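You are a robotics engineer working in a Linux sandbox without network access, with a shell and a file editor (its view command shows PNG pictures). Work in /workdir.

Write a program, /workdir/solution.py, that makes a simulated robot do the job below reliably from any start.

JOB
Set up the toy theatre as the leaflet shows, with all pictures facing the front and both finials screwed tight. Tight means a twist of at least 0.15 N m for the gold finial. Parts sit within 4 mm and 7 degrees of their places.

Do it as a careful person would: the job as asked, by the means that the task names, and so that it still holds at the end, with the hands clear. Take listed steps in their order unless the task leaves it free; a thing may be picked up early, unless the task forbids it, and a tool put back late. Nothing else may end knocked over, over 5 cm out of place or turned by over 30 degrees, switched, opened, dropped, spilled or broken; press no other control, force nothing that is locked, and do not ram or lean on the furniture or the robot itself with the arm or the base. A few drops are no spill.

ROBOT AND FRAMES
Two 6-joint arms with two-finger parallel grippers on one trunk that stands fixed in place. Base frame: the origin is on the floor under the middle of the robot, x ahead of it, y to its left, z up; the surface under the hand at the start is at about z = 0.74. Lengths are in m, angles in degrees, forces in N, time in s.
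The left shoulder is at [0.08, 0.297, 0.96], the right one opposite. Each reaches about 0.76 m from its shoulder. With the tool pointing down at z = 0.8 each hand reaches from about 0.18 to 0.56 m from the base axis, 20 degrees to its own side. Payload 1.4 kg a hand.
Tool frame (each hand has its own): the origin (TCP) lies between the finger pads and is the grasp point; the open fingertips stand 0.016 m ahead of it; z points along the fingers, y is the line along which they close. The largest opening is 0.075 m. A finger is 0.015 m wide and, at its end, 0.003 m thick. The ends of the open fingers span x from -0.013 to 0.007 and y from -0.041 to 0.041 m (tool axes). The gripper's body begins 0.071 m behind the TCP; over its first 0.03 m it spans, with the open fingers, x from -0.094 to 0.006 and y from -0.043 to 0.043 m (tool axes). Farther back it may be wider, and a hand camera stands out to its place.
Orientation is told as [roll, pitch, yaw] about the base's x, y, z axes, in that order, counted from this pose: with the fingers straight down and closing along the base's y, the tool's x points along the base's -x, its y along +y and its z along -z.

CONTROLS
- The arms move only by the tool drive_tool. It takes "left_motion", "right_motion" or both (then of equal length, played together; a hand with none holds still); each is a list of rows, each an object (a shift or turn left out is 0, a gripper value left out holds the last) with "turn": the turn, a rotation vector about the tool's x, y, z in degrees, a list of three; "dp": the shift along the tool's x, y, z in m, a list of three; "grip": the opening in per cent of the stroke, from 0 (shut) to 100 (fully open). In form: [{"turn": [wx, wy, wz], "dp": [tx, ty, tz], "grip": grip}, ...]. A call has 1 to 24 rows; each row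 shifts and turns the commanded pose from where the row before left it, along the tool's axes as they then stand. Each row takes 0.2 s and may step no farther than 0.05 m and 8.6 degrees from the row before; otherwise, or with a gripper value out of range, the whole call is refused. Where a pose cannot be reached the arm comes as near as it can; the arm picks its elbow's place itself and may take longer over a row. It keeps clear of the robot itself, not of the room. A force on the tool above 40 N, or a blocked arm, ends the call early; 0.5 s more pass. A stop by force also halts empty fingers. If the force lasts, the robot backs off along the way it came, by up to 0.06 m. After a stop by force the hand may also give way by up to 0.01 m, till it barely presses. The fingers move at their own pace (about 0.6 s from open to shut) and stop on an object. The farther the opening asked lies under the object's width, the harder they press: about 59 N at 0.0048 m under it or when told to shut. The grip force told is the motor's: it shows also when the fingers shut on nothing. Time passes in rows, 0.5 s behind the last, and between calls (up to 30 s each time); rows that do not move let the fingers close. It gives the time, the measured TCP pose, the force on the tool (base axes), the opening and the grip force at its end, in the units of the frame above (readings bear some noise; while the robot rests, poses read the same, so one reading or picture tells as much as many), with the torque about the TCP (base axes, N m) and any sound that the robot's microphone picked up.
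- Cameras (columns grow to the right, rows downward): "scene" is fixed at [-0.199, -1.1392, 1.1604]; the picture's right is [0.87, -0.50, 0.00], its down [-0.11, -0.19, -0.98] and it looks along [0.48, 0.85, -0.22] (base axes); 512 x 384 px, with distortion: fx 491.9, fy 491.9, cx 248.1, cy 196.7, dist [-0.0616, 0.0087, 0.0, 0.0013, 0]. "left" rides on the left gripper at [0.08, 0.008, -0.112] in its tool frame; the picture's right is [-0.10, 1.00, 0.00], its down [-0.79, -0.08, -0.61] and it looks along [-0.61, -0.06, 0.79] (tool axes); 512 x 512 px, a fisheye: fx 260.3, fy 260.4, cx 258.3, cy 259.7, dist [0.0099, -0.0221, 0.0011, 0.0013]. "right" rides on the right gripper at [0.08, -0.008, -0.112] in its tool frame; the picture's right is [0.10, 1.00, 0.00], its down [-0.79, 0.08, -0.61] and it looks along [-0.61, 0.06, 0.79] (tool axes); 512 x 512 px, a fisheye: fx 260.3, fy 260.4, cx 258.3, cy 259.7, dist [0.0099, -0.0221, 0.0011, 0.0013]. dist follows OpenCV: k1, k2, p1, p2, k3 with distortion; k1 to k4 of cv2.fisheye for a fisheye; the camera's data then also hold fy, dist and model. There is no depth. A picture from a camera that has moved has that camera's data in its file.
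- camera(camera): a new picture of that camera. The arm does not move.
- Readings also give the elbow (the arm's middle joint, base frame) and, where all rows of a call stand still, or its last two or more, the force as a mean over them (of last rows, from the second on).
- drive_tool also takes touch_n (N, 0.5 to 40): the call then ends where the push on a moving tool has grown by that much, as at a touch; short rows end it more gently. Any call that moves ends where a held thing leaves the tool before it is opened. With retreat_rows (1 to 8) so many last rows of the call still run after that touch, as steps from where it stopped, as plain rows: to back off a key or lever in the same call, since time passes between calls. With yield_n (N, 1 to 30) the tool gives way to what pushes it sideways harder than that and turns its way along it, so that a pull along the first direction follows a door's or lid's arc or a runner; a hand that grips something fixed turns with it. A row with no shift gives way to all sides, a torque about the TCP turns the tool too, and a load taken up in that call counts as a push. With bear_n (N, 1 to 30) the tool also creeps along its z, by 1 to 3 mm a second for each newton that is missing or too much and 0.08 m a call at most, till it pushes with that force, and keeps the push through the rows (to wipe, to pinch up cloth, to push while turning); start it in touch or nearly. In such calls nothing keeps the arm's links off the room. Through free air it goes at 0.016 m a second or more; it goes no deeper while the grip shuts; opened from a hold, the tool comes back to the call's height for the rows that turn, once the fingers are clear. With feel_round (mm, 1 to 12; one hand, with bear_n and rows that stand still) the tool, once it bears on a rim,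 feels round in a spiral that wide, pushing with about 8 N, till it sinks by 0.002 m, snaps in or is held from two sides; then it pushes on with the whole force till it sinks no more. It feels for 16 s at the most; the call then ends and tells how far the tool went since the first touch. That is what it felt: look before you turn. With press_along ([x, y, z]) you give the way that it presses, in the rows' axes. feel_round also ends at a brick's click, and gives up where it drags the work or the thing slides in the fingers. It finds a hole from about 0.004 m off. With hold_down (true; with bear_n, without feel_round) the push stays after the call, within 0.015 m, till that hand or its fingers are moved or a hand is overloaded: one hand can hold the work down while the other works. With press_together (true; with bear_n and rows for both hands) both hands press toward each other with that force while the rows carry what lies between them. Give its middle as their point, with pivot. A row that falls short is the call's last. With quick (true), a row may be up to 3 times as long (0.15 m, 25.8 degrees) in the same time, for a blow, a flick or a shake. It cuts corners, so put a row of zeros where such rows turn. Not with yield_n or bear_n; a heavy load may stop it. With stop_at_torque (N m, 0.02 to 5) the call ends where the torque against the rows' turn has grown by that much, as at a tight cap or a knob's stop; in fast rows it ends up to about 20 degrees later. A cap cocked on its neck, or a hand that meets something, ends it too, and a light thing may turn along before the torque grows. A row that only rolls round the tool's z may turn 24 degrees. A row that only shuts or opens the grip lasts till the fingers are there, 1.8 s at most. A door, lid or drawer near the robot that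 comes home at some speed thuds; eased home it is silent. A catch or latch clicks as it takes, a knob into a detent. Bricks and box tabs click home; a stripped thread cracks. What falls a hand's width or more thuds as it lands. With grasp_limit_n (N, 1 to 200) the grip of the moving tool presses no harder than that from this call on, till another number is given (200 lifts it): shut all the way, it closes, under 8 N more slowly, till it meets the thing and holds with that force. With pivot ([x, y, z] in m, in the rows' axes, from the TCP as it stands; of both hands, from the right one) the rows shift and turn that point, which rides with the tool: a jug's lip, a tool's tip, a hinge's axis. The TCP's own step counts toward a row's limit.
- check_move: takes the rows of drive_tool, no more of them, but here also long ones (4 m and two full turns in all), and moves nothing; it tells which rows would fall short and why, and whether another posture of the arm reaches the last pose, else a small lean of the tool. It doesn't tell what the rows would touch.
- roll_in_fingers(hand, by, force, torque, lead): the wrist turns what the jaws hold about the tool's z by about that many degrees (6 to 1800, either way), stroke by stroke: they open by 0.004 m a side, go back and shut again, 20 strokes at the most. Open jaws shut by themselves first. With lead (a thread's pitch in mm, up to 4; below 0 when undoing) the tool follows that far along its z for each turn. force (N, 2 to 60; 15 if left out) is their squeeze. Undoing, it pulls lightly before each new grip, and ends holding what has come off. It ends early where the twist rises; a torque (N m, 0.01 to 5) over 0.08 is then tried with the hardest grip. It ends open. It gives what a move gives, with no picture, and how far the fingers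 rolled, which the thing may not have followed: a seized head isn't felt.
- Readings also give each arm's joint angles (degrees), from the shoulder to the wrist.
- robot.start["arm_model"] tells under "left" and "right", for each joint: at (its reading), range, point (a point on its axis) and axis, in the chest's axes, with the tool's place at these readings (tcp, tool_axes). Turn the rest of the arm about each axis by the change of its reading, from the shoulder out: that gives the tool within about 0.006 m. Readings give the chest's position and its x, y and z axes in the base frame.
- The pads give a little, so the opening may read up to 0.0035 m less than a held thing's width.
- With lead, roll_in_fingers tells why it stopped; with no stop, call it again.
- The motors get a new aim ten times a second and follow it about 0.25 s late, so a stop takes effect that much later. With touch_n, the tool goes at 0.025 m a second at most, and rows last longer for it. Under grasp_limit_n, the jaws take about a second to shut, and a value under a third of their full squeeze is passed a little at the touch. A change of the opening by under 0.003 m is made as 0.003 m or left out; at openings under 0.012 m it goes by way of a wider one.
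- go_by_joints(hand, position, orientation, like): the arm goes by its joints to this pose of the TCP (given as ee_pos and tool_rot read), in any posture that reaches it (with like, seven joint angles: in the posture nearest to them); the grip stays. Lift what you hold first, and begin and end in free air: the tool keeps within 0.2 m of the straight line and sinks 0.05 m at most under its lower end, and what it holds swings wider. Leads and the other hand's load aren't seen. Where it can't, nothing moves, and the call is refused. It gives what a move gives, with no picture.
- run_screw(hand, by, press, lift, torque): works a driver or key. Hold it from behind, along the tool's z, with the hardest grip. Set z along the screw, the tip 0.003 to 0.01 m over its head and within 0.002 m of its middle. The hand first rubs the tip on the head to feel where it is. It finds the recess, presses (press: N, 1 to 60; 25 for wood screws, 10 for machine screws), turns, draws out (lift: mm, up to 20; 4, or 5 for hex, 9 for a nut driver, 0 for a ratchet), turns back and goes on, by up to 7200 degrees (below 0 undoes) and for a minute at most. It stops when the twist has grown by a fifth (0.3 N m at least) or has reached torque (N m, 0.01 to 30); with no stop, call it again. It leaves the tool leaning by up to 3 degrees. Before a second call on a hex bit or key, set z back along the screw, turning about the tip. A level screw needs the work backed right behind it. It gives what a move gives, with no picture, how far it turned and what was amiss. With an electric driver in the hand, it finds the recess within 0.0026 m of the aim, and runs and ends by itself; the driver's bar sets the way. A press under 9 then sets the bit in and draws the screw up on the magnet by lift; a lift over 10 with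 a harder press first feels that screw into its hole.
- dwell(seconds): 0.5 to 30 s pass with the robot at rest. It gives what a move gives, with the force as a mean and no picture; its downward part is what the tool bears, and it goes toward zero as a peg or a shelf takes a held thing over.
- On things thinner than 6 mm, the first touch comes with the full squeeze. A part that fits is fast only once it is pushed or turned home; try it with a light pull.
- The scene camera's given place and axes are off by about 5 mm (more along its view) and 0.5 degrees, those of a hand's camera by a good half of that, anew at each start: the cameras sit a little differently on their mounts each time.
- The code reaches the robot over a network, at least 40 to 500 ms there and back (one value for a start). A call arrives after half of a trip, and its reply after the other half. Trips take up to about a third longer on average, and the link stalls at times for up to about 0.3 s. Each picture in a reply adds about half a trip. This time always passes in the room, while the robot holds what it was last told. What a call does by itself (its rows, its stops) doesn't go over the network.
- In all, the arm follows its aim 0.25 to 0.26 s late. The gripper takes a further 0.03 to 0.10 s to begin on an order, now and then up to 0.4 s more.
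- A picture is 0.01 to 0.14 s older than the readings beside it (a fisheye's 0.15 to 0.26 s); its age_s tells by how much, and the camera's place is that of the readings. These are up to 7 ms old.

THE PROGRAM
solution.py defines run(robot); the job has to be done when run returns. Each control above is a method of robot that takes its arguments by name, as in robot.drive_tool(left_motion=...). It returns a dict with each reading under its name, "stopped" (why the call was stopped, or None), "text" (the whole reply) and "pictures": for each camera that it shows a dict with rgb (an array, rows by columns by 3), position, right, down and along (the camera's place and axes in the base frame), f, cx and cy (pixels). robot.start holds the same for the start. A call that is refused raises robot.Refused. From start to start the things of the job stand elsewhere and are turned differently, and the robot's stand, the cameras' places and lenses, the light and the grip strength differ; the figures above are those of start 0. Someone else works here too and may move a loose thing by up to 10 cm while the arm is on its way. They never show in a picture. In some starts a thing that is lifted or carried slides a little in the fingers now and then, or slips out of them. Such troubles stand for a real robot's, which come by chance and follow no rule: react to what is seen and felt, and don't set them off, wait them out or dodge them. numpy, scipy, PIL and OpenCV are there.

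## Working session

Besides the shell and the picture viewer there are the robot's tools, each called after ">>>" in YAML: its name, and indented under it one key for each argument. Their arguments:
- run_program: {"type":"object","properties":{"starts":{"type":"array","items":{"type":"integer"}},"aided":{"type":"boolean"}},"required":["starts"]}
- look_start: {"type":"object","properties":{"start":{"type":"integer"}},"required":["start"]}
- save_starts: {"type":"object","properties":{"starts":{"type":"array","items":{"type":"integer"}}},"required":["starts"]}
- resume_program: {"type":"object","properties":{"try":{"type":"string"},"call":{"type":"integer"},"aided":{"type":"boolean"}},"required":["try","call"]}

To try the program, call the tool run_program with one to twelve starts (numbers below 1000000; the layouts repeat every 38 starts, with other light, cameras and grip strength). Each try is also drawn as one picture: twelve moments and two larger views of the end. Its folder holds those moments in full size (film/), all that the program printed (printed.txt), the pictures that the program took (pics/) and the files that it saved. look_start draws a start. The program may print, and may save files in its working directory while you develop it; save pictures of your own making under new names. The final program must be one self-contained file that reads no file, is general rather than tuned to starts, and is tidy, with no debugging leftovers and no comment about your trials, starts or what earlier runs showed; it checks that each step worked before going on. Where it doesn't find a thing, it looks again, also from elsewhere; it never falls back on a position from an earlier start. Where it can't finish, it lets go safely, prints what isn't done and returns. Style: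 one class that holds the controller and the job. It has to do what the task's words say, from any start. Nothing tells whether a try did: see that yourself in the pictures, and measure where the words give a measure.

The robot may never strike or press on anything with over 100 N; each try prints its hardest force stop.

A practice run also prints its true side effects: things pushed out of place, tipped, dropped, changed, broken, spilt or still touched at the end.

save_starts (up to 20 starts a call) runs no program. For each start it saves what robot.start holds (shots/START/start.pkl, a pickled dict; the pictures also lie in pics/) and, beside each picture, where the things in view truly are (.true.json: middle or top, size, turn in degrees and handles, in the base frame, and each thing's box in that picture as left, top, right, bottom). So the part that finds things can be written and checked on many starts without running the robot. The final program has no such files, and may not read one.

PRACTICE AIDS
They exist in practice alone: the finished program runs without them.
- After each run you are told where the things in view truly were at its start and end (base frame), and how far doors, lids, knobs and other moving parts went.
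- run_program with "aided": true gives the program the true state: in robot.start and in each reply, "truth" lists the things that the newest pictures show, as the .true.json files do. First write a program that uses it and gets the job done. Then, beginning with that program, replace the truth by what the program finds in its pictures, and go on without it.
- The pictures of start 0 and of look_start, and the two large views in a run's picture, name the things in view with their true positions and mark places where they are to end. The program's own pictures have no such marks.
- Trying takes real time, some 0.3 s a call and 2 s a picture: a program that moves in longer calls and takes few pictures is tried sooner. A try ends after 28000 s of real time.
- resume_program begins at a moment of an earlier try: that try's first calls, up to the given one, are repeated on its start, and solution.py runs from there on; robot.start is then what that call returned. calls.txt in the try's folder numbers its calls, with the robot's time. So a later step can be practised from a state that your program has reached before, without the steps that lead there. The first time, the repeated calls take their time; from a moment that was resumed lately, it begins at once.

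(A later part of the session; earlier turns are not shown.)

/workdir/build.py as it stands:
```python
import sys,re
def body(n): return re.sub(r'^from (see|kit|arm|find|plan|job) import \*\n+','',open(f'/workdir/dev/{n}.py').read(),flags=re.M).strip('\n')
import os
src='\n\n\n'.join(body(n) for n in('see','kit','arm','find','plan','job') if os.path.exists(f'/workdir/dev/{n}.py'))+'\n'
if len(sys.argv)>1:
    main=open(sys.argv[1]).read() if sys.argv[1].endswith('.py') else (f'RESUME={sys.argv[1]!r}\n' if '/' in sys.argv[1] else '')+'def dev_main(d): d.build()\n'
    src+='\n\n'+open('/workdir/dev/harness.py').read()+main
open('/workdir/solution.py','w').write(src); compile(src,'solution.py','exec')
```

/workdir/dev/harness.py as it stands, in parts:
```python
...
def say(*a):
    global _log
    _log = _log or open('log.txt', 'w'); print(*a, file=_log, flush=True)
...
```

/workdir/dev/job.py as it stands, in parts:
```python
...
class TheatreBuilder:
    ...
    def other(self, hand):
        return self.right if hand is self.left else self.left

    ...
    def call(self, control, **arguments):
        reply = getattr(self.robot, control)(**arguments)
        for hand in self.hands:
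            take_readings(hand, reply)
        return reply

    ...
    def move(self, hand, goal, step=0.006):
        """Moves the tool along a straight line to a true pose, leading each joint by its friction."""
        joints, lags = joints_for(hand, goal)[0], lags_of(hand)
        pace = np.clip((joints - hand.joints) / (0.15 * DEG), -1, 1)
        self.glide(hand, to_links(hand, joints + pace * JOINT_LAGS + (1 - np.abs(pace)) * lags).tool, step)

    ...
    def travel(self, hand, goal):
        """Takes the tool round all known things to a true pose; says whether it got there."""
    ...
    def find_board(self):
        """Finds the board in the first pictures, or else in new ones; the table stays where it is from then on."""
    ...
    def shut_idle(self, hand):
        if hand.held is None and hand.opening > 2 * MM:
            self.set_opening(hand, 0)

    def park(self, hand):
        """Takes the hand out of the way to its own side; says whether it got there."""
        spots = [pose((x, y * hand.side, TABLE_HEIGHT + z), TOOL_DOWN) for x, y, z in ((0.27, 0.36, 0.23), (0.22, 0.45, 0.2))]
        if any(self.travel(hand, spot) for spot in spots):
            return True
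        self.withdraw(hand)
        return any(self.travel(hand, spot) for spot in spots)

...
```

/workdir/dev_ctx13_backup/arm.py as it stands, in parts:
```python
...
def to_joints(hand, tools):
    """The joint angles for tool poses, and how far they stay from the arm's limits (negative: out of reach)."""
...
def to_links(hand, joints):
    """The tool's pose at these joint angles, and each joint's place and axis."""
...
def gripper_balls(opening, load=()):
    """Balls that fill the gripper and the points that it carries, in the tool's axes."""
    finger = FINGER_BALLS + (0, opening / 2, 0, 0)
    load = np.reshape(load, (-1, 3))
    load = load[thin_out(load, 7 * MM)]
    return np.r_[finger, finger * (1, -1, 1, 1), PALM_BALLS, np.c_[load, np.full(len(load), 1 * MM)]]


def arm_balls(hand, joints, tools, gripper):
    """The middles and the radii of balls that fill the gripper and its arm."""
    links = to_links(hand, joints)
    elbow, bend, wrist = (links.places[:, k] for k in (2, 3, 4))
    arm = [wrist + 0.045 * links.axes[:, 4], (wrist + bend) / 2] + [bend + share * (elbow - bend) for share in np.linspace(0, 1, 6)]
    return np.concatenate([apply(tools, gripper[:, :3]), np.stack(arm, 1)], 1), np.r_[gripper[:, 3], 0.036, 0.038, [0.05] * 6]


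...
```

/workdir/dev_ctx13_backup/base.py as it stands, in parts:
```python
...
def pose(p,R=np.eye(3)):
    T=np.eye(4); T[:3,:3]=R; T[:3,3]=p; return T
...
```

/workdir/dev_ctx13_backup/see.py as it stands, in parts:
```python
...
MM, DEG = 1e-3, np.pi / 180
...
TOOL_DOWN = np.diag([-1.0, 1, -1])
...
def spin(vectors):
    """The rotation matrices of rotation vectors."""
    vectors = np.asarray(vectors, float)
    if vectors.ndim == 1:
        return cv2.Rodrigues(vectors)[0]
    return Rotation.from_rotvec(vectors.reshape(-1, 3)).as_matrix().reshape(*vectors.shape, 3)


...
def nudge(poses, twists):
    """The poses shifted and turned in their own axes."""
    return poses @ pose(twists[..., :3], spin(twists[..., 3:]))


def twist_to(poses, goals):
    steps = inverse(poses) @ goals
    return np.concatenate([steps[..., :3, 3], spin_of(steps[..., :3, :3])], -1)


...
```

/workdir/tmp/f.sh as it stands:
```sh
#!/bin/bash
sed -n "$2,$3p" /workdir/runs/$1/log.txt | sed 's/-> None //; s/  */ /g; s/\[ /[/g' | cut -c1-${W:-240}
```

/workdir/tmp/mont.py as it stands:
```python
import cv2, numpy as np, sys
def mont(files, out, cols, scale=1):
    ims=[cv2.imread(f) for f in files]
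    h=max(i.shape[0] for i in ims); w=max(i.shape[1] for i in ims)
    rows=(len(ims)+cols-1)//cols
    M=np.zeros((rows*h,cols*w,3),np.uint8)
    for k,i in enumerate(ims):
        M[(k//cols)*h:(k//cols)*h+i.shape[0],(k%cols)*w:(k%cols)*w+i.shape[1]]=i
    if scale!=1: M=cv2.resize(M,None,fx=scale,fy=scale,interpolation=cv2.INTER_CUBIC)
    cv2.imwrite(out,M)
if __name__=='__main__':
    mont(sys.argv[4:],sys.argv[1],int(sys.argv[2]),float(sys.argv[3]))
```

```bash
cd /workdir; cat dev/arm.py | cut -c1-200
```

```text
from kit import *


# ---------------------------------------------------------------- the arms

UPPER_ARM, FOREARM, FOREARM_BEND, WRIST = 0.264, np.hypot(0.245, 0.06), np.arctan2(0.06, 0.245), 0.074
TOOL_FROM_WRIST = np.array([0.044, 0, 0.1663])
JOINT_RANGES = DEG * np.array([(-140, -88, 2, -88, -88, -118), (140, 118, 175, 88, 88, 118)])
JOINT_LAGS = DEG * np.array([0.12, 0.45, 0.25, 0.3, 0.26, 0.25])  # how far friction keeps each joint behind its aim
JOINT_LEVERS = np.array([0.5, 0.5, 0.45, 0.3, 0.25, 0.15])
# A finger's sections (mm): z, y of its inner and its outer face, x of its slanted edge
FINGER = np.array([(16, 0, 2.5, -5), (5, 0, 4.6, -15), (-6, 0, 6.3, -23), (-20, 0.8, 11, -36), (-34, 2, 17, -60),
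                   (-48, 3, 23, -94), (-58, 3, 24, -94)])


def to_joints(hand, tools):
    """The joint angles for tool poses, and how far they stay from the arm's limits (negative: out of reach)."""
    wrist = tools[..., :3, 3] - tools[..., :3, :3] @ TOOL_FROM_WRIST - hand.shoulder
    swing = np.arctan2(wrist[..., 1], wrist[..., 0])
    local = spin(-swing[..., None] * Z) @ tools[..., :3, :3]
    pitch = np.arctan2(local[..., 0, 2], local[..., 2, 2])
    local = spin(-pitch[..., None] * Y) @ local
    out, up = length(wrist[..., :2]) - 0.02 - WRIST * np.sin(pitch), wrist[..., 2] - WRIST * np.cos(pitch)
    span = np.hypot(out, up)
    bend = np.arccos(np.clip((span ** 2 - UPPER_ARM ** 2 - FOREARM ** 2) / (2 * UPPER_ARM * FOREARM), -1, 1))
    lean = np.arctan2(out, up) - np.arctan2(FOREARM * np.sin(bend), UPPER_ARM + FOREARM * np.cos(bend))
    joints = np.stack([swing, lean, bend + FOREARM_BEND, (pitch - lean - bend - FOREARM_BEND + np.pi) % (2 * np.pi) - np.pi,
                       np.arctan2(local[..., 1, 2], local[..., 2, 2]), np.arctan2(local[..., 0, 1], local[..., 0, 0])], -1)
    spare = np.minimum(joints - JOINT_RANGES[0], JOINT_RANGES[1] - joints).min(-1)
    return joints, np.minimum(spare, 10 * (UPPER_ARM + FOREARM - span))


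def to_links(hand, joints):
    """The tool's pose at these joint angles, and each joint's place and axis."""
    axes = np.array([Z, Y, Y, Y, -X, -Z])
    steps = np.array([hand.shoulder, 0.02 * X, UPPER_ARM * Z, (-0.06, 0, 0.245), WRIST * Z, 0 * Z])
    link, places, directions = np.eye(4), [], []
    for k in range(6):
        link = link @ pose(steps[k], spin(joints[..., k, None] * axes[k]))
        places.append(link[..., :3, 3])
        directions.append(link[..., :3, :3] @ axes[k])
    return Thing(tool=link @ pose(TOOL_FROM_WRIST), places=np.stack(places, -2), axes=np.stack(directions, -2))


def error_effects(hand, joints):
    """How each unknown of the arm's calibration shifts and turns the tool, in the tool's axes."""
    links = to_links(hand, joints)
    tip, axes = links.tool[..., None, :3, 3], links.tool[..., :3, :3]
    masses = np.concatenate([links.places[..., 2:5, :], apply(links.tool, [(-0.04, 0, -0.1)]).reshape(tip.shape)], -2)
    levers = np.cross(masses[..., None, :, :] - links.places[..., :, None, :], -Z)
    beyond = np.array([(1, 1, 1, 1), (1, 1, 1, 1), (0, 1, 1, 1), (0, 0, 1, 1), (0, 0, 0, 1), (0, 0, 0, 1)])
    loads = np.einsum('...jmk,...jk,jm->...j', levers, links.axes, beyond * (1, 0.7, 0.3, 0.7)) / (1, 0.8, 0.4, 0.1, 0.05, 0.02)
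    each = np.concatenate([np.cross(links.axes, tip - links.places) @ axes, links.axes @ axes], -1)
    stand = np.concatenate([np.concatenate([axes, 0 * axes], -1),
                            np.concatenate([np.cross(np.eye(3), tip - (0.45, 0, 0.75)) @ axes, axes], -1)], -2)
    effects = [each * factor[..., None] for factor in (joints ** 0, joints ** 0, loads, np.tanh(8 * loads))]
    return np.swapaxes(np.concatenate(effects + [stand, 0 * each + np.eye(6)], -2), -1, -2)


# The unknowns: each joint's passing play, offset, sag and play under load; the arm's stand; the tool's mount
ERROR_SIZES = np.r_[np.outer([0.35, 0.8, 0.5, 0.4], [1, 0.6, 0.6, 1, 1.3, 1.5]).ravel() * DEG, np.diag(spread((10, 10, 4), (0.3, 0.3, 1.2))),
                    np.diag(spread(1.5, 1.7))]


def true_tool(hand, joints):
    return nudge(to_links(hand, joints).tool, error_effects(hand, joints) @ hand.errors)


def joints_for(hand, tools):
    """The joint readings at which the tool truly has these poses, and how far they stay from the limits."""
    joints, spare = to_joints(hand, tools)
    for _ in range(2):
        errors = error_effects(hand, joints) @ hand.errors
        joints, spare = to_joints(hand, tools @ inverse(nudge(np.eye(4), errors)))
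    return joints, spare


def lags_of(hand):
    """How far the joints stand behind their aims, as far as their friction accounts for it."""
    return np.clip(to_joints(hand, hand.aim)[0] - hand.joints, -JOINT_LAGS, JOINT_LAGS)


def tool_doubt(hand):
    """The uncertainty of the tool's true pose, as a matrix root."""
    effects = error_effects(hand, hand.joints)
    return np.linalg.cholesky(effects @ hand.doubts @ effects.T)


def learn_errors(hand, root, values, covariance):
    """Kalman step: a picture moved the tool by root @ values and left this share of its uncertainty."""
    gain = hand.doubts @ np.linalg.solve(root, error_effects(hand, hand.joints)).T
    hand.errors = hand.errors + gain @ values
    hand.doubts = hand.doubts - gain @ (np.eye(6) - covariance) @ gain.T


def forget_play(hand, travel):
    """The joints' play changes as they move."""
    kept = np.r_[np.full(6, 0.95 * np.exp(-travel / 0.5)), np.full(len(ERROR_SIZES) - 6, 0.9998)]
    hand.errors = hand.errors * kept
    hand.doubts = hand.doubts * np.outer(kept, kept) + np.diag((1 - kept ** 2) * ERROR_SIZES ** 2)


def finger_model(side):
    rings = [np.array([(6, inner, z), (6, outer, z), (back, outer, z), (back, inner, z)]) * (1, side, 1)
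             for z, inner, outer, back in FINGER]
    return shape(*[loft(first, second, 'hand', exact=second[0, 2] > -50) for first, second in zip(rings, rings[1:])])


def palm_model():
    return shape(box((-94, 7), (-45, 45), (-80, -56), 'hand', exact=False),
                 box((68, 92), (-18, 18), (-140, -122), 'hand', exact=False),
                 loft(ring(30, -80, (-44, 0), 8), ring(34, -270, (-44, 0), 8), 'hand', exact=False))


def make_hand(name, start):
    side = 1 if name == 'left' else -1
    tool = frame(name + ' hand', None, np.eye(4), palm_model())
    hand = Thing(name=name, side=side, shoulder=np.add(start['chest position'], (0.06, 0.3 * side, 0)), tool=tool,
                 fingers=[frame(f'{name} finger {k}', tool, np.eye(4), finger_model(k)) for k in (1, -1)],
                 errors=0 * ERROR_SIZES, doubts=np.diag(ERROR_SIZES ** 2), joints=None, held=None)
    take_readings(hand, start)
    hand.aim = hand.read
    hand.eye = frame(name + ' camera', tool, inverse(hand.read) @ camera_pose(start['pictures'][name]))
    return hand


def camera_pose(picture):
    return pose(picture['position'], Rotation.from_matrix(np.c_[picture['right'], picture['down'], picture['along']]).as_matrix())


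def take_readings(hand, reply):
    axes = Rotation.from_euler('xyz', reply[hand.name + '_tool_rot'], degrees=True).as_matrix() @ TOOL_DOWN
    hand.read, hand.opening = pose(reply[hand.name + '_ee_pos'], axes), reply[hand.name + '_width']
    hand.squeeze, hand.twist = reply[hand.name + '_grip_force'], reply[hand.name + '_ft_torque'][2]
    joints = to_joints(hand, hand.read)[0]
    if hand.joints is not None and length(joints - hand.joints) > 0.2 * DEG:
        forget_play(hand, length(joints - hand.joints))
    hand.joints, hand.tool.pose = joints, true_tool(hand, joints)
    for finger, side in zip(hand.fingers, (1, -1)):
        finger.pose = pose(side * hand.opening / 2 * Y)


# ---------------------------------------------------------------- room to move

def finger_balls():
    """Balls (x, y, z, radius) that fill a finger."""
    balls, z = [], 13.8
    while z > -56:
        outer, back = (np.interp(-z, -FINGER[:, 0], FINGER[:, column]) for column in (2, 3))
        radius = max(2.2, 0.55 * outer)
        ends = 6 - 0.8 * radius, back + 0.8 * radius
        balls += [(x, outer / 2, z, radius) for x in np.linspace(*ends, int((ends[0] - ends[1]) / (1.7 * radius)) + 2)]
        z -= 1.7 * radius
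    return np.array(balls) * MM


FINGER_BALLS = finger_balls()
PALM_BALLS = MM * np.array([(x, y, -70, 14) for x in np.linspace(-83, -4, 5) for y in np.linspace(-34, 34, 5)]
                           + [(-44, 0, z, 32) for z in (-105, -135, -165, -195)] + [(-84, 0, -93, 19)]
                           + [(x, 0, -114, 9) for x in (0, 20, 40, 58)] + [(80, y, -112, 18) for y in (-10, 10)])


def gripper_balls(opening, load=()):
    """Balls that fill the gripper and the points that it carries, in the tool's axes."""
    finger = FINGER_BALLS + (0, opening / 2, 0, 0)
    load = np.reshape(load, (-1, 3))
    load = load[thin_out(load, 7 * MM)]
    return np.r_[finger, finger * (1, -1, 1, 1), PALM_BALLS, np.c_[load, np.full(len(load), 1 * MM)]]


def arm_balls(hand, joints, tools, gripper):
    """The middles and the radii of balls that fill the gripper and its arm."""
    links = to_links(hand, joints)
    elbow, bend, wrist = (links.places[:, k] for k in (2, 3, 4))
    arm = [wrist + 0.045 * links.axes[:, 4], (wrist + bend) / 2] + [bend + share * (elbow - bend) for share in np.linspace(0, 1, 6)]
    return np.concatenate([apply(tools, gripper[:, :3]), np.stack(arm, 1)], 1), np.r_[gripper[:, 3], 0.036, 0.038, [0.05] * 6]


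def gaps_between(middles, radii, other):
    """For each set of balls, its least distance from another arm's balls."""
    others, sizes = other[0][0], other[1]
    gaps = np.full(len(middles), 1.0)
    for k in np.flatnonzero(cKDTree(others).query(middles, distance_upper_bound=0.16)[0].min(1) < 1):
        gaps[k] = (cdist(middles[k], others) - radii[:, None] - sizes).min()
    return gaps


def gaps_in(room, middles, radii, give=0):
    """For each set of balls, its least distance from the things, the table, the leaflet and the robot's trunk.

    The fingertips may come nearer to the table by 'give'. The bulky parts keep higher beside the board,
    where other things may lie."""
    on_board = over_board(apply(inverse(room.board), middles), -2 * MM)
    x, y, z = np.moveaxis(apply(inverse(room.table @ room.leaflet.pose), middles), -1, 0)
    leaflet = np.maximum.reduce([0.42 * z - 0.9 * x - 2 * MM, np.abs(y) - room.leaflet.half_width, z - 0.275])
    x, y, z = np.moveaxis(apply(inverse(room.table), middles), -1, 0)
    floor = np.where(on_board, -0.018, -0.024 + 0.045 * (np.abs(y) > 0.41) * (radii > 0.0135))
    trunk = np.maximum(middles[..., 0] - 0.12, middles[..., 2] - 0.93)
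    gaps = np.minimum.reduce([z - floor + give * (radii < 4 * MM), leaflet, trunk]) - radii
    for some in (radii <= 0.015, radii > 0.015):
        near = room.things.query(middles[:, some], distance_upper_bound=radii[some].max() + 0.025)[0]
        gaps[:, some] = np.minimum(gaps[:, some], near - radii[some])
    return gaps.min(1, initial=0.025)


def straight_way(first, second):
    return np.linspace(first, second, int(length((second - first) * JOINT_LEVERS) / 0.01) + 3)


def grow(tree, target, free):
    """Adds a way to the tree that goes on from its nearest point toward the target; says whether it gets there."""
    apart = [length((way - target) * JOINT_LEVERS) for way in tree]
    k = np.argmin([each.min() for each in apart])
    start = tree[k][:apart[k].argmin() + 1]
    joints = straight_way(start[-1], target)[1:]
    for first in range(0, len(joints), 8):
        clear = free(joints[first:first + 8])
        if not clear.all():
            tree.append(np.r_[start, joints[:max(first + clear.argmin() - 1, 0)]])
            return False
    tree.append(np.r_[start, joints])
    return True


def connect(ends, stops, free, chance):
    """A free way between two sets of joint angles, or None.

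    Trees grow from both toward the stops till they meet; then the corners of the way are cut."""
    trees = [[ends[:1]], [ends[1:]]]
    for k, stop in enumerate((ends[0], *stops)):
        grow(trees[k % 2], stop, free)
        if grow(trees[1 - k % 2], trees[k % 2][-1][-1], free):
            break
    else:
        return None
    way = np.r_[trees[0][-1], trees[1][-1][-2::-1]]
    for _ in range(80 if k else 0):
        first, second = np.sort(chance.integers(len(way), size=2))
        cut = straight_way(way[first], way[second])
        if len(cut) < second - first and free(cut[1::4]).all() and free(cut).all():
            way = np.r_[way[:first], cut, way[second + 1:]]
    return way
```

```bash
cd /workdir; grep -n '== checkpoint' runs/041_start222/log.txt | tr '\n' ';'; W=200 tmp/f.sh 041_start222 545 600 | grep -v "> aim\|< aim\|scan"
```

```text
35:== checkpoint 11 step t=32.4;39:== checkpoint 11 flower bank t=32.4;91:== checkpoint 44 creature t=117.7;144:== checkpoint 77 pine tree t=173.3;195:== checkpoint 106 oak tree t=221.7;244:== checkpoint 135 tower t=269.4;296:== checkpoint 165 mountain t=322.4;348:== checkpoint 195 night sky t=377.6;403:== checkpoint 228 step t=434.8;448:== checkpoint 241 tower t=480.5;485:== checkpoint 261 right post t=520.1;555:== checkpoint 306 left post t=608.8;571:== checkpoint 313 RECOVER t=623.2;596:== checkpoint 323 RECOVER t=652.7;621:== checkpoint 333 RECOVER t=682.8;646:== checkpoint 343 RECOVER t=714.7;681:== checkpoint 355 end t=751.3; rig seen 0.91 col 0.39 sh 0.86 miss [-0. -0.3 -0.5 -0. -0.3 -0.5] tilt [-0.1 -0. -0.1]
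 #301 < press_home -> True 12.3s 
 #301 < peck 28.1s 
 #301 < insert -> [left,right] 49.5s 
 #302 < move left [301.5 -128.1 891.4] 0.002 4.5s F[-0.8 0.5 0.2] w15.0 err[-0.1 0.2 -0.3 -0.1 -0. -0.1]
 #303 < set_opening left 0.025 2.4s F[-0.8 1.2 0.6] w24.9
 #304 < move left [300.5 -109.4 947.8] 3.3s F[-0.5 0.3 -0.6] w24.9 err[0.8 0.6 -0. 0.3 -0. -0.1]
 #306 align ok 0.4s [(666, 0.92), (1217, 0.87)] {'stage': (381, 0.94), 'right post': (421, 0.93)} l[0.4 -0.8 0.4 -0.1 0.2 0. ] r[0.1 0.2 0.1 -0. 0.1 -0. ] pt[0.1 0.1 0. 0. -0.1 -0. ]
 rig seen 0.95 col 0.49 sh 0.93 miss [0.1 -0.1 -0.3 0.1 -0.1 -0.2] tilt [-0.1 -0.1 -0.1]
#306 < install 144.3s 
== checkpoint 306 left post t=608.8
#306 > install left post
 #306 plan left post 2.9 l16 r16 4s
 #306 > take left post thing
 #307 < set_opening left 0.03 2.8s F[0. 1. 0.1] w30.0
 #308 drive_tool ! None ["left hand out of reach, approached as far as the arm can: row 7 (row 7: the arm would meet the robot's body; short by 0.01 m and 2.0 degrees)"]
 #308 < travel left [196.5 -106.7 799.8] -> True 2.2s F[-0.6 4.5 -0.5] w30.0 err[15.2 -1.4 20.9 -3.9 1.7 1.3]
 #309 align ok 0.3s [(588, 0.83)] {'stage': (246, 0.91), 'left post': (267, 0.72)} l[1.2 1.9 2.1 0. 0.3 -0.4] pt[2.2 0.7 -0.3 -0.1 -0.6 -2.6]
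 lef seen 0.90 col 0.47 sh 0.72
 #310 drive_tool ! None ["left hand out of reach, approached as far as the arm can: row 1 (row 1: the arm would meet the robot's body; short by 0.006 m and 0.0 degrees)"]
 #310 < move left [198.5 -106.5 771.5] 1.0s F[-0.4 1.5 0.2] w30.0 err[15.1 -0.9 47.2 -4.2 -0.7 1.8]
 #311 align ok 0.2s [(583, 0.84)] {'stage': (246, 0.92), 'left post': (262, 0.73)} l[-0.1 0. 0.1 -0.1 0. -0. ] pt[1.3 -0. -0. 0.1 -0.3 -1.6]
 lef seen 0.90 col 0.47 sh 0.73
 #312 < move left [199. -106.5 772.5] 1.1s F[-0.6 1.6 -0.3] w30.0 err[12.6 -1. 45.3 -4.2 -0.7 1.4]
 #313 < set_opening left 0 0.9s F[-1.1 1. 0.1] w0.0
#313 !! take: the fingers missed the left post
== checkpoint 313 RECOVER t=623.2
#314 < move left [211. -106. 848.7] 2.4s F[0.3 -1. -0.3] w0.0 err[12. 3.9 49.3 -4.4 -1.2 1.4]
#315 < move right [287.3 -258.6 944.2] 1.4s F[-1.5 1.2 -0.5] w0.0 err[-1.1 0.7 -0.8 0.1 0.3 0.1]
#315 > search [left post,arch,right finial,left finial] [[0.2 -0.1 0.8]]
 #316 < travel right [203.2 -257.9 969.4] -> True 1.9s F[0.9 -1.3 0.6] w0.0 err[1.5 -0.5 0.8 0.1 -0.3 -0. ]
 #317 align ok 0.4s [(896, 0.81)] {'stage': (242, 0.94)} r[-0.6 -0. -0.1 -0.1 -0.2 0.1]
 #318 < travel right [360.5 -255.6 919.8] -> True 3.6s F[-3.6 -1.6 -0.3] w0.0 err[-0.9 -0.1 0.5 0.1 0.3 0.3]
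 #319 align ok 0.2s [(515, 0.93)] {'stage': (72, 1.0)} r[-0. 0.4 -0.4 -0.1 0.2 0.3]
 #321 < travel right [468.3 -358.7 924.2] -> True 4.9s F[-3.1 0.8 -1.3] w0.0 err[-2.1 1.2 0.2 -0.3 0.4 -0.3]
 #322 align ok 0.3s [(539, 0.8)] {'stage': (13, 1.0)} r[-2.3 -0.8 1.1 -0. -0.1 -0.2]
#323 !! travel: the left hand is held up on its way
== checkpoint 323 RECOVER t=652.7
#324 < move left [245.2 -74.1 988.4] 2.4s F[-0.7 -0.3 -0.8] w0.0 err[10.2 17.1 44.2 -4. -0.9 1.5]
#325 < move right [464.4 -356.6 953.4] 1.3s F[-0.9 0.3 -0.3] w0.0 err[-0.2 -0.9 0.8 -0. 0.4 0.1]
#325 > search [left post,arch,right finial,left finial] [[0.2 -0.1 0.8]]
```

View /workdir/runs/041_start222/film.png

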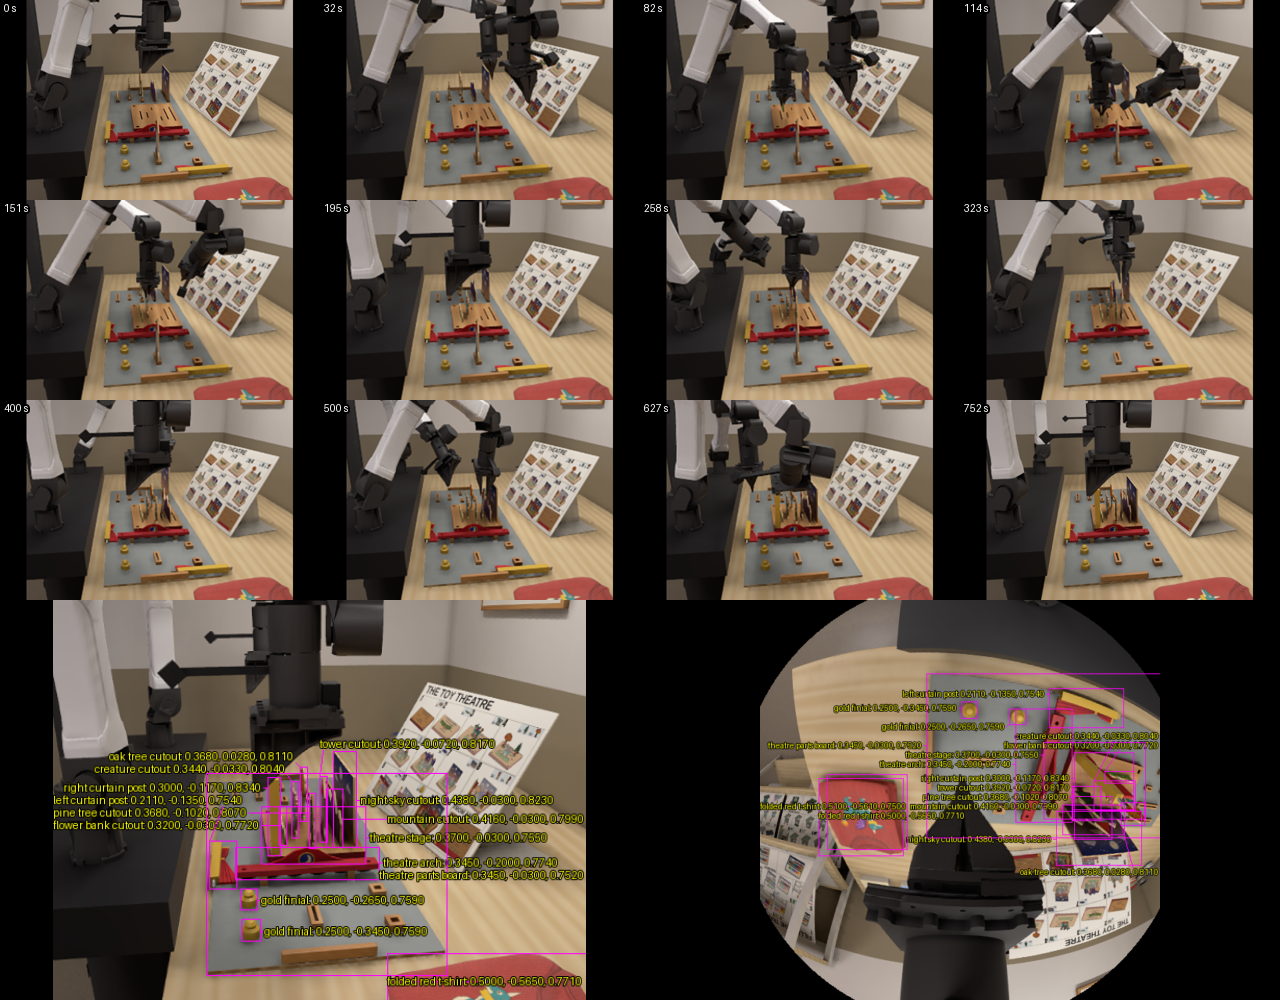

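```bash
cd /workdir; grep -H "drive_tool !" runs/03[1-9]*/log.txt runs/04*/log.txt | grep -v "torque" | sed 's/runs\///; s/\/log.txt: *//' | cut -c1-230 | head -40
```

```text
031_start50#1452 drive_tool ! stopped in row 6 (right hand): the force on the tool passed its limit at 76 N (the readings are from after the stop); the commanded pose is now the measured one ['stops so far: 1, the hardest at 76 N'
031_start50#1453 drive_tool ! None ['stops so far: 1, the hardest at 76 N']
031_start50#1454 drive_tool ! None ['stops so far: 1, the hardest at 76 N']
031_start50#1455 drive_tool ! None ['heard: thud, thud, thud', 'stops so far: 1, the hardest at 76 N']
031_start50#1456 drive_tool ! None ['heard: thud', 'stops so far: 1, the hardest at 76 N']
031_start50#1457 drive_tool ! None ['stops so far: 1, the hardest at 76 N']
031_start50#1459 drive_tool ! None ['stops so far: 1, the hardest at 76 N']
031_start50#1461 drive_tool ! None ['stops so far: 1, the hardest at 76 N']
031_start50#1463 drive_tool ! None ['stops so far: 1, the hardest at 76 N']
031_start50#1465 drive_tool ! None ['stops so far: 1, the hardest at 76 N']
031_start50#1469 drive_tool ! None ['stops so far: 1, the hardest at 76 N']
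031_start50#1470 drive_tool ! None ['stops so far: 1, the hardest at 76 N']
031_start50#1472 drive_tool ! None ['stops so far: 1, the hardest at 76 N']
031_start50#1474 drive_tool ! None ['stops so far: 1, the hardest at 76 N']
031_start50#1476 drive_tool ! None ['stops so far: 1, the hardest at 76 N']
031_start50#1477 drive_tool ! None ['stops so far: 1, the hardest at 76 N']
031_start50#1478 drive_tool ! None ['stops so far: 1, the hardest at 76 N']
031_start50#1479 drive_tool ! None ['stops so far: 1, the hardest at 76 N']
031_start50#1480 drive_tool ! None ['stops so far: 1, the hardest at 76 N']
031_start50#1481 drive_tool ! None ['stops so far: 1, the hardest at 76 N']
031_start50#1482 drive_tool ! None ['stops so far: 1, the hardest at 76 N']
031_start50#1483 drive_tool ! None ['stops so far: 1, the hardest at 76 N']
031_start50#1484 drive_tool ! None ['stops so far: 1, the hardest at 76 N']
031_start50#1485 drive_tool ! None ['stops so far: 1, the hardest at 76 N']
031_start50#1487 drive_tool ! None ['stops so far: 1, the hardest at 76 N']
031_start50#1488 drive_tool ! None ['stops so far: 1, the hardest at 76 N']
031_start50#1490 drive_tool ! None ['stops so far: 1, the hardest at 76 N']
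031_start50#1492 drive_tool ! None ['stops so far: 1, the hardest at 76 N']
031_start50#1494 drive_tool ! None ['stops so far: 1, the hardest at 76 N']
031_start50#1495 drive_tool ! None ['stops so far: 1, the hardest at 76 N']
031_start50#1499 drive_tool ! None ['stops so far: 1, the hardest at 76 N']
031_start50#1502 drive_tool ! None ['stops so far: 1, the hardest at 76 N']
031_start50#1505 drive_tool ! None ['stops so far: 1, the hardest at 76 N']
031_start50#1508 drive_tool ! None ['stops so far: 1, the hardest at 76 N']
031_start50#1509 drive_tool ! None ['heard: thud', 'stops so far: 1, the hardest at 76 N']
031_start50#1510 drive_tool ! None ['stops so far: 1, the hardest at 76 N']
031_start50#1515 drive_tool ! None ['stops so far: 1, the hardest at 76 N']
031_start50#1516 drive_tool ! None ['stops so far: 1, the hardest at 76 N']
031_start50#1517 drive_tool ! None ['stops so far: 1, the hardest at 76 N']
031_start67#670 drive_tool ! None ['heard: thud']
```

```bash
cd /workdir; W=170 tmp/f.sh 041_start217 340 358; W=170 tmp/f.sh 041_start220 455 470;  grep -n '== checkpoint' runs/041_start224/log.txt | tr '\n' ';'; grep -n "rig seen\|lef seen" runs/041_start224/log.txt | tail -4 | cut -c1-170; grep "arc seen" runs/041_start224/log.txt | grep miss | sed 's/  */ /g' | sed -n 1,26p | cut -c1-150
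```

```text
 #188 < move left [511.7 2.1 828.2] 0.002 6.1s F[0.1 0.5 -1. ] w3.3 err[-0.3 -0.6 0.3 -0.4 -0. -0. ]
 #189 < set_opening left 0.013 2.1s F[-2. 1.1 -0.5] w13.2
 #190 < move left [511.5 13.8 866.7] 4.0s F[2.1 -0.4 0.9] w13.2 err[0.4 -0.5 0.5 -0.1 0.1 0. ]
 #192 align ok 0.3s [(740, 0.94), (985, 0.86)] {'stage': (748, 0.99), 'mountain': (273, 0.8)} l[0.2 -0.6 1.1 0.1 0. -0. ] r[0.2 -0.2 -0.1 0.1 0. 0. ] pt[0.1 0.2 -0.2 -0.1
 mou seen 0.86 col 0.39 sh 0.80 miss [-0.2 -0.9 -0.1 -0.1 -0.9 0.7] tilt [-0.5 0.3 0. ]
#192 < install 90.2s 
== checkpoint 192 night sky t=317.7
#192 > install night sky
 #192 plan night sky 3.2 l4 2s
 #192 > take night sky thing
 #193 < set_opening left 0.018 1.7s F[1. -0.3 1.2] w18.3
 #193 < travel left [555.6 242.7 881.3] -> False 3.9s F[1. -0.3 1.2] w18.3 err[-44.5 -229.9 -14.4 14.9 -0.1 0.3]
 #193 > park right
 #194 < travel right [270. -360. 970.] -> True 4.3s F[0.6 -0.6 0.2] w0.0 err[-0.5 2.9 -2.1 0.3 0.4 1. ]
 #194 < park -> True 4.3s 
 #194 < travel left [555.6 242.7 881.3] -> False 11.3s F[1.5 -1.1 0.4] w18.3 err[-44.4 -229.8 -14.2 14.8 -0.2 0.4]
 #194 < travel left [555.6 242.7 881.3] -> False 7.3s F[1.5 -1.1 0.4] w18.3 err[-44.4 -229.8 -14.2 14.8 -0.2 0.4]
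#194 !! take: the left hand finds no free way
== checkpoint 194 RECOVER t=328.3
#256 < inspect 48.0s 
#256 plan left post 2.2 r16 1s
#256 plan right post 4.9 r16 l16 5s
== checkpoint 256 left post t=423.6
#256 > install left post
 #256 plan left post 2.2 r16 2s
 #256 > take left post thing
 #257 < set_opening right 0.03 5.2s F[0. 0.5 0.1] w30.0
 #257 < travel right [538. -363.2 921.8] -> False 10.3s F[0. 0.5 0.1] w30.0 err[-144.2 162.9 36. 45.2 10.9 -147.5]
 #257 > park left
 #258 < travel left [270. 360. 970.] -> True 4.5s F[3. 1.8 -0.2] w0.0 err[2.2 0.3 -0.2 -0. -0.2 -0.6]
 #258 < park -> True 4.5s 
 #258 < travel right [538. -363.2 921.8] -> False 13.3s F[0.3 0.5 0.7] w30.0 err[-144.1 162.8 35.9 45.2 10.9 -147.5]
 #258 < travel right [538. -363.2 921.8] -> False 17.8s F[0.3 0.5 0.7] w30.0 err[-144.1 162.8 35.9 45.2 10.9 -147.5]
#258 !! take: the right hand finds no free way
== checkpoint 258 RECOVER t=441.2
35:== checkpoint 10 step t=28.2;38:== checkpoint 10 flower bank t=28.2;86:== checkpoint 38 creature t=105.8;134:== checkpoint 66 pine tree t=154.5;185:== checkpoint 95 oak tree t=204.2;234:== checkpoint 124 tower t=256.4;290:== checkpoint 158 mountain t=316.6;343:== checkpoint 189 night sky t=376.1;510:== checkpoint 276 step t=599.0;541:== checkpoint 285 right post t=625.8;616:== checkpoint 337 left post t=722.4;687:== checkpoint 384 arch t=803.0;857:== checkpoint 536 RECOVER t=1013.0;1017:== checkpoint 681 RECOVER t=1207.7;1177:== checkpoint 826 RECOVER t=1401.2;1337:== checkpoint 971 RECOVER t=1594.7;1561:== checkpoint 1159 end t=1882.9;669:            lef seen 0.90 col 0.35 sh 0.81 miss [-1.6 -0.4 11.6 -1.6 -0.4 11.6] tilt [-0.1  0.2  0.2]
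673:            lef seen 0.91 col 0.33 sh 0.77 miss [ 0.3 -0.7  6.3  0.3 -0.7  6.3] tilt [-0.3  0.2  0.1]
677:              lef seen 0.91 col 0.33 sh 0.80 miss [ 0.3 -0.7 -0.7  0.4 -0.7 -0.6] tilt [-0.3 -0.   0. ]
685:        lef seen 0.91 col 0.38 sh 0.82 miss [ 0.2 -0.7 -0.5  0.3 -0.7 -0.4] tilt [-0.  -0.   0.3]
 arc seen 0.86 col 0.46 sh 0.83 miss [ 1.3 4.5 29.7 2. 4.5 28.8] tilt [0.2 0.5 0.2]
 arc seen 0.87 col 0.47 sh 0.79 miss [ 1. 4.5 20.8 1.8 4.5 20.8] tilt [-0. 0.4 0.2]
 arc seen 0.86 col 0.47 sh 0.84 miss [ 1.2 3.7 28.9 2. 3.7 28.9] tilt [0. 0.4 0.2]
 arc seen 0.88 col 0.46 sh 0.79 miss [ 1.2 3. 19.3 2.4 3. 19.7] tilt [-0.1 0.4 0.3]
 arc seen 0.84 col 0.47 sh 0.81 miss [ 0.2 3.7 27.3 1.5 3.7 26.3] tilt [0.3 0.6 0.4]
 arc seen 0.85 col 0.46 sh 0.76 miss [ 1.3 2.5 19. 2.8 2.5 21. ] tilt [-0.5 0.4 0.4]
 arc seen 0.84 col 0.47 sh 0.80 miss [-0.5 3.5 28.6 0.9 3.5 26.4] tilt [0.6 0.5 0.4]
 arc seen 0.87 col 0.46 sh 0.78 miss [-0.3 2.4 19.4 1.8 2.4 21.9] tilt [-0.7 0.1 0.6]
 arc seen 0.86 col 0.46 sh 0.79 miss [-1.1 2.9 29.7 1.1 2.9 28.7] tilt [0.3 0.4 0.6]
 arc seen 0.88 col 0.46 sh 0.78 miss [-0.4 0.9 17.6 1. 0.9 17.6] tilt [-0. 0.2 0.4]
 arc seen 0.87 col 0.45 sh 0.80 miss [-0.5 2. 28.2 0.5 2. 26.8] tilt [0.4 0.6 0.3]
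 arc seen 0.87 col 0.45 sh 0.76 miss [-0.7 -0.4 17.8 0. -0.4 20.4] tilt [-0.8 0.2 0.2]
 arc seen 0.85 col 0.45 sh 0.78 miss [-2.1 2.2 28.4 -0.8 2.2 27.5] tilt [0.3 0.8 0.4]
 arc seen 0.88 col 0.45 sh 0.79 miss [-1.4 1.5 18.9 -1.1 1.5 20. ] tilt [-0.3 0.4 0.1]
 arc seen 0.87 col 0.45 sh 0.80 miss [-1. 1.4 29.2 -0.5 1.4 29.7] tilt [-0.2 0.5 0.2]
 arc seen 0.88 col 0.45 sh 0.77 miss [-0.1 -0.1 18.4 -0.2 -0.1 19.9] tilt [-0.4 0.3 -0. ]
 arc seen 0.85 col 0.46 sh 0.81 miss [-0.7 1.5 29.1 0.3 1.5 28.6] tilt [0.1 0.7 0.3]
 arc seen 0.86 col 0.48 sh 0.80 miss [-0.3 1.2 18.4 0.7 1.2 18.2] tilt [0.1 0.7 0.3]
 arc seen 0.88 col 0.46 sh 0.80 miss [-2.1 3.3 31.1 -0.9 3.2 31.5] tilt [-0.1 0.6 0.4]
 arc seen 0.87 col 0.45 sh 0.80 miss [-1.7 3.1 19.3 -0.5 3.1 19.7] tilt [-0.1 0.4 0.4]
 arc seen 0.86 col 0.46 sh 0.80 miss [-0.3 1.5 27.5 0.4 1.5 27. ] tilt [0.1 0.6 0.2]
 arc seen 0.87 col 0.47 sh 0.77 miss [-0.1 0.7 17.8 1. 0.7 17.6] tilt [0.1 0.5 0.3]
 arc seen 0.85 col 0.45 sh 0.82 miss [-0.9 2.5 29. -0.2 2.5 29. ] tilt [0. 0.6 0.2]
 arc seen 0.86 col 0.47 sh 0.79 miss [-0.7 3. 19.2 0.1 3. 19.6] tilt [-0.1 0.4 0.2]
 arc seen 0.87 col 0.46 sh 0.82 miss [-0.8 2.3 28.7 0.2 2.3 28. ] tilt [0.2 0.6 0.3]
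 arc seen 0.88 col 0.46 sh 0.81 miss [-0.8 1.2 17.8 0.6 1.2 17.7] tilt [0. 0.6 0.4]
```

```bash
cd /workdir; grep -H "out of reach" runs/03[1-9]*/log.txt runs/04*/log.txt | sed 's/runs\///; s/\/log.txt: *//; s/drive_tool ! None//; s/out of reach, approached as far as the arm can//' | cut -c1-200 | head -20; W=260 tmp/f.sh 041_start224 687 735 | grep -v "aim\|> "; python tmp/mont.py tmp/m.png 2 0.8 runs/041_start224/ov/{455,456,458,459}_*.jpg
```

```text
031_start75#1205  ['right hand : row 5 (row 5: joint 4 at its end (1 is at the shoulder); short by 0.006 m and 0.0 degrees)']
031_start75#1219  ['left hand : row 5 (row 5: joint 4 at its end (1 is at the shoulder); short by 0.008 m and 1.0 degrees)']
032_start40#714  ['left hand : row 6 (row 6: joint 4 at its end (1 is at the shoulder); short by 0.007 m and 0.0 degrees)']
032_start40#725  ['left hand : row 2 (row 2: joint 4 at its end (1 is at the shoulder); short by 0.008 m and 0.0 degrees)']
032_start66#766 drive_tool ! stopped in row 17 (left hand): the held thing left the tool; the commanded pose is now the measured one ["left hand : row 16 (row 16: the arm would meet the robot's body; 
035_start109#345  ['left hand : row 5 (row 5: joint 4 at its end (1 is at the shoulder); short by 0.007 m and 0.0 degrees)']
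035_start112#821  ["right hand : row 1 (row 1: the arm can't take that pose from this posture; short by 0.005 m and 0.0 degrees)"]
040_start176#734  ['left hand : row 4 (row 4: joint 4 at its end (1 is at the shoulder); short by 0.004 m and 0.0 degrees)']
041_start222#308  ["left hand : row 7 (row 7: the arm would meet the robot's body; short by 0.01 m and 2.0 degrees)"]
041_start222#310  ["left hand : row 1 (row 1: the arm would meet the robot's body; short by 0.006 m and 0.0 degrees)"]
041_start224#341  ["left hand : row 6 (row 6: the arm would meet the robot's body; short by 0.006 m and 0.0 degrees)"]
== checkpoint 384 arch t=803.0
 #384 plan arch 0.3 l4 1s
 #385 < set_opening left 0.018 2.0s F[-0.1 -1. 0.9] w18.2
 #387 align ok 0.3s [(1849, 0.91)] {'stage': (284, 0.97), 'arch': (183, 0.79), 'left post': (274, 0.91), 'right post': (260, 0.92)} l[-0.4 -0.2 -0.1 0.1 -0. -0.1] pt[-1.3 -0.4 -0.4 0. 0.4 -0.2] pt[0.1 -0. 0. 0.3 0.3 -0. ] pt[0.1 0. 0. 0.1 0.1 -0.1]
 arc seen 0.87 col 0.65 sh 0.79
 #388 < move left [343.5 162.9 800.6] 1.7s F[1.3 0.1 1.7] w18.2 err[-1. 3.8 3.9 -0.6 0.6 0.3]
 #389 align ok 0.3s [(1766, 0.9)] {'stage': (279, 0.98), 'arch': (188, 0.72), 'left post': (277, 0.92), 'right post': (252, 0.93)} l[-0.4 -0.3 -0.3 -0. -0.1 -0.1] pt[0. -0.2 -0.2 0. -0.1 -0. ] pt[0.1 -0. 0. 0.1 0.1 -0.1] pt[0. 0. 0. 0.1 0. -0.1]
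 arc seen 0.86 col 0.62 sh 0.72
 #390 < move left [348.7 152. 784.4] 1.6s F[-0.8 0.5 0.5] w18.2 err[0.5 3.7 5. -0.5 0.6 0.5]
 #391 align ok 0.3s [(1572, 0.89)] {'stage': (285, 0.97), 'arch': (165, 0.7), 'left post': (272, 0.9), 'right post': (211, 0.9)} l[0.7 0.1 0.8 -0. 0.1 -0. ] pt[-0. 0.7 0.2 -0.1 0. 0. ] pt[0. -0. 0.1 -0.2 -0.1 -0.1] pt[-0. -0. -0. -0. -0.1 -0.1]
 arc seen 0.81 col 0.59 sh 0.70
 #392 < move left [347.9 152. 784.7] 1.2s F[0.3 0.4 -0.2] w18.2 err[-0.7 3.2 2.6 -0.5 0.7 0.3]
 #393 < set_opening left 0 1.2s F[1.2 -0.1 -0.4] w3.0
 #393 < take 13.0s 
 #394 < move left [347.4 155.1 817.7] 3.1s F[-0.4 -0.5 -1.3] w3.0 err[0.1 4. 4. 0.1 0.8 0.1]
 #397 align ok 0.2s [(600, 0.92)] {'stage': (128, 0.98), 'arch': (135, 0.87), 'left post': (0, 0.0), 'right post': (0, 0.0)} l[-0. 0.1 -0.5 -0.1 0. -0.3] pt[0. -0. 0.1 0. -0.1 -0.2] pt[0. 0. 0. 0. 0. 0.] pt[0. 0. 0. 0. 0. 0.]
 arc seen 0.70 col 0.57 sh 0.87
 #398 < set_opening right 0 1.8s F[1.6 -0.1 0. ] w0.0
 #401 align ok 0.4s [(601, 0.94), (1363, 0.79)] {'stage': (340, 0.81), 'arch': (323, 0.82), 'left post': (152, 0.87), 'right post': (174, 0.87)} l[-0.1 0.2 -0.1 -0. 0. -0. ] r[0. 1. -1.3 -0.1 0. 0. ] pt[0.1 -0.5 0.9 -1.1 -0.2 0.1] pt[-0. 0. 0. -0.4 -0.4 0. ] p
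 arc seen 0.89 col 0.43 sh 0.82
 #402 < move left [338.8 -5.1 973.5] 2.7s F[1.1 0.4 0.6] w3.0 err[1.9 4.9 4.8 -0.3 0.8 0.3]
 #404 align ok 0.3s [(616, 0.94), (1293, 0.8)] {'stage': (343, 0.82), 'arch': (337, 0.81), 'left post': (147, 0.88), 'right post': (170, 0.89)} l[0.1 0.2 0.4 -0. 0. -0. ] r[-0.2 0.1 -0. 0. 0. 0. ] pt[-0.1 -0.1 -1. 1.2 0.1 -0.1] pt[-0. 0. -0. -0. 0. 0.] pt[0. 0
 arc seen 0.88 col 0.47 sh 0.81
 #405 < move left [338.9 -4.2 958.1] 0.004 2.4s F[1.2 -0.5 0.4] w3.0 err[1.6 5. 5.5 0.2 0.5 0.2]
 #407 align ok 0.5s [(609, 0.94), (1150, 0.82)] {'stage': (346, 0.79), 'arch': (321, 0.83), 'left post': (126, 0.9), 'right post': (147, 0.88)} l[-0.3 -0.4 0.2 -0. 0. 0. ] r[-0.1 0.1 0. 0. 0. 0. ] pt[-0. -0. 0. -0.1 0. 0. ] pt[-0. 0. -0. -0. 0.1 -0. ] pt[0. 0.
 arc seen 0.86 col 0.46 sh 0.83 miss [1.3 4.5 29.7 2. 4.5 28.8] tilt [0.2 0.5 0.2]
 #408 < move left [339. -4.1 947.6] 0.002 3.1s F[0.4 -1.7 0.9] w3.0 err[1.1 4.5 7.2 -0. 0.3 0.2]
 #410 align ok 0.3s [(595, 0.92), (1099, 0.81)] {'stage': (335, 0.77), 'arch': (318, 0.79), 'left post': (112, 0.9), 'right post': (122, 0.89)} l[-0. -0.1 -0. 0. 0. 0. ] r[0.1 0.1 -0. 0. -0. -0. ] pt[0. 0.1 0.2 -0.1 0. 0. ] pt[-0. 0. 0. -0. 0.1 0. ] pt[0. 0. 0
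 arc seen 0.87 col 0.47 sh 0.79 miss [1. 4.5 20.8 1.8 4.5 20.8] tilt [-0. 0.4 0.2]
 #411 < move left [338.6 -6.1 957.9] 0.004 2.2s F[-1.6 0.8 -0.3] w3.0 err[1.4 5.4 4.7 -0.1 0.4 0.2]
 #413 align ok 0.3s [(613, 0.92), (1168, 0.82)] {'stage': (346, 0.79), 'arch': (330, 0.84), 'left post': (129, 0.91), 'right post': (146, 0.88)} l[0.2 0.4 -0.2 -0. 0. -0. ] r[-0. 0. -0. 0. 0. 0.] pt[-0. 0.1 0.1 0. 0.1 -0. ] pt[-0. 0. -0. 0. -0. -0.] pt[0. 0. 0
 arc seen 0.86 col 0.47 sh 0.84 miss [1.2 3.7 28.9 2. 3.7 28.9] tilt [0. 0.4 0.2]
 #414 < move left [338.6 -6.1 947.3] 0.002 3.9s F[0.4 -0.7 1.9] w3.0 err[1.8 4.7 5.8 -0.1 0.4 0.2]
 #416 align ok 0.3s [(588, 0.92), (1086, 0.81)] {'stage': (333, 0.79), 'arch': (303, 0.79), 'left post': (114, 0.91), 'right post': (115, 0.87)} l[0.1 0.4 -0.2 -0. -0. -0.1] r[0. 0. -0. -0. -0. -0.] pt[0. 0.1 0.1 -0.1 -0. -0. ] pt[-0. 0. 0. -0. 0.1 0. ] pt[0. 
 arc seen 0.88 col 0.46 sh 0.79 miss [1.2 3. 19.3 2.4 3. 19.7] tilt [-0.1 0.4 0.3][ WARN:0@0.050] global loadsave.cpp:275 findDecoder imread_('runs/041_start224/ov/456_*.jpg'): can't open/read file: check file path/integrity
[ WARN:0@0.065] global loadsave.cpp:275 findDecoder imread_('runs/041_start224/ov/459_*.jpg'): can't open/read file: check file path/integrity
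Traceback (most recent call last):
  File "/workdir/tmp/mont.py", line 12, in <module>
    mont(sys.argv[4:],sys.argv[1],int(sys.argv[2]),float(sys.argv[3]))
    ~~~~^^^^^^^^^^^^^^^^^^^^^^^^^^^^^^^^^^^^^^^^^^^^^^^^^^^^^^^^^^^^^^
  File "/workdir/tmp/mont.py", line 4, in mont
    h=max(i.shape[0] for i in ims); w=max(i.shape[1] for i in ims)
  File "/workdir/tmp/mont.py", line 4, in <genexpr>
    h=max(i.shape[0] for i in ims); w=max(i.shape[1] for i in ims)
          ^^^^^^^
AttributeError: 'NoneType' object has no attribute 'shape'
```

```bash
cd /workdir
cat > tmp/s1.py <<'E'
def dev_main(d):
    d.find_board(); out=[]; rng=np.random.default_rng(1); R=d.robot.r
    for hand in d.hands:
        d.park(d.other(hand)); d.shut_idle(hand)
        d.travel(hand,pose((0.33,0.1*hand.side,0.98),TOOL_DOWN))
        n=0
        while n<170:
            axes=spin(rng.normal(0,0.55,3)*(1,1,0))@spin(rng.uniform(-np.pi,np.pi)*Z)@TOOL_DOWN
            goal=pose((rng.uniform(0.1,0.3),hand.side*rng.uniform(-0.25,0.5),rng.uniform(0.76,1.0)),axes)
            j,spare=to_joints(hand,goal)
            if spare<3*DEG: continue
            way=np.linspace(to_joints(hand,hand.aim)[0],j,61); tools=to_links(hand,way).tool
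            m,r=arm_balls(hand,way,tools,gripper_balls(0))
            gap=(np.maximum(m[...,0]-0.12,m[...,2]-0.96)-r).min(1)
            if gap[-1]>0.05: continue
            k=max(np.argmax(gap<0.08),10); fr=np.r_[np.linspace(0,k,7)[:-1],np.linspace(k,60,19)]/60
            way=way[0]+fr[:,None]*(j-way[0]); tools=to_links(hand,way).tool
            steps=twist_to(tools[:-1],tools[1:]); rows=[{'dp':s[:3].round(5).tolist(),'turn':(s[3:]/DEG).round(3).tolist()} for s in steps]
            try: t=R.check_move(**{hand.name+'_motion':rows})['text']
            except R.Refused as e: t='REFUSED '+str(e)
            out.append((hand.name,way,t)); n+=1
    _pk.dump(out,open('survey.pkl','wb'))
    hand=d.left; d.park(d.right); d.travel(hand,pose((0.3,0.0,0.95),TOOL_DOWN))
    def probe():
        for x,y,z,a in ((0.3,0.1,0.97,0),(0.35,0.2,1.0,30),(0.3,0.25,0.96,-30),(0.33,0.05,0.98,10)):
            g=pose((x,y,z),spin(a*DEG*Z)@TOOL_DOWN); d.move(hand,g,0.02)
    probe()
    say('corrupt'); hand.aim=nudge(hand.aim,np.r_[0.01,0.01,0.01,0.03,0,0.03]); probe()
    angles=d.robot.last['left_joint angles']; a=d.robot.last; t0=d.robot.t; r0=hand.read
    reply=d.call('go_by_joints',hand='left',position=a['left_ee_pos'],orientation=a['left_tool_rot'],like=angles)
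    say(reply['text'],d.robot.t-t0,twist_to(r0,hand.read)*_K); hand.aim=r0; probe()
E
python build.py tmp/s1.py
```

```text
(no output)
```

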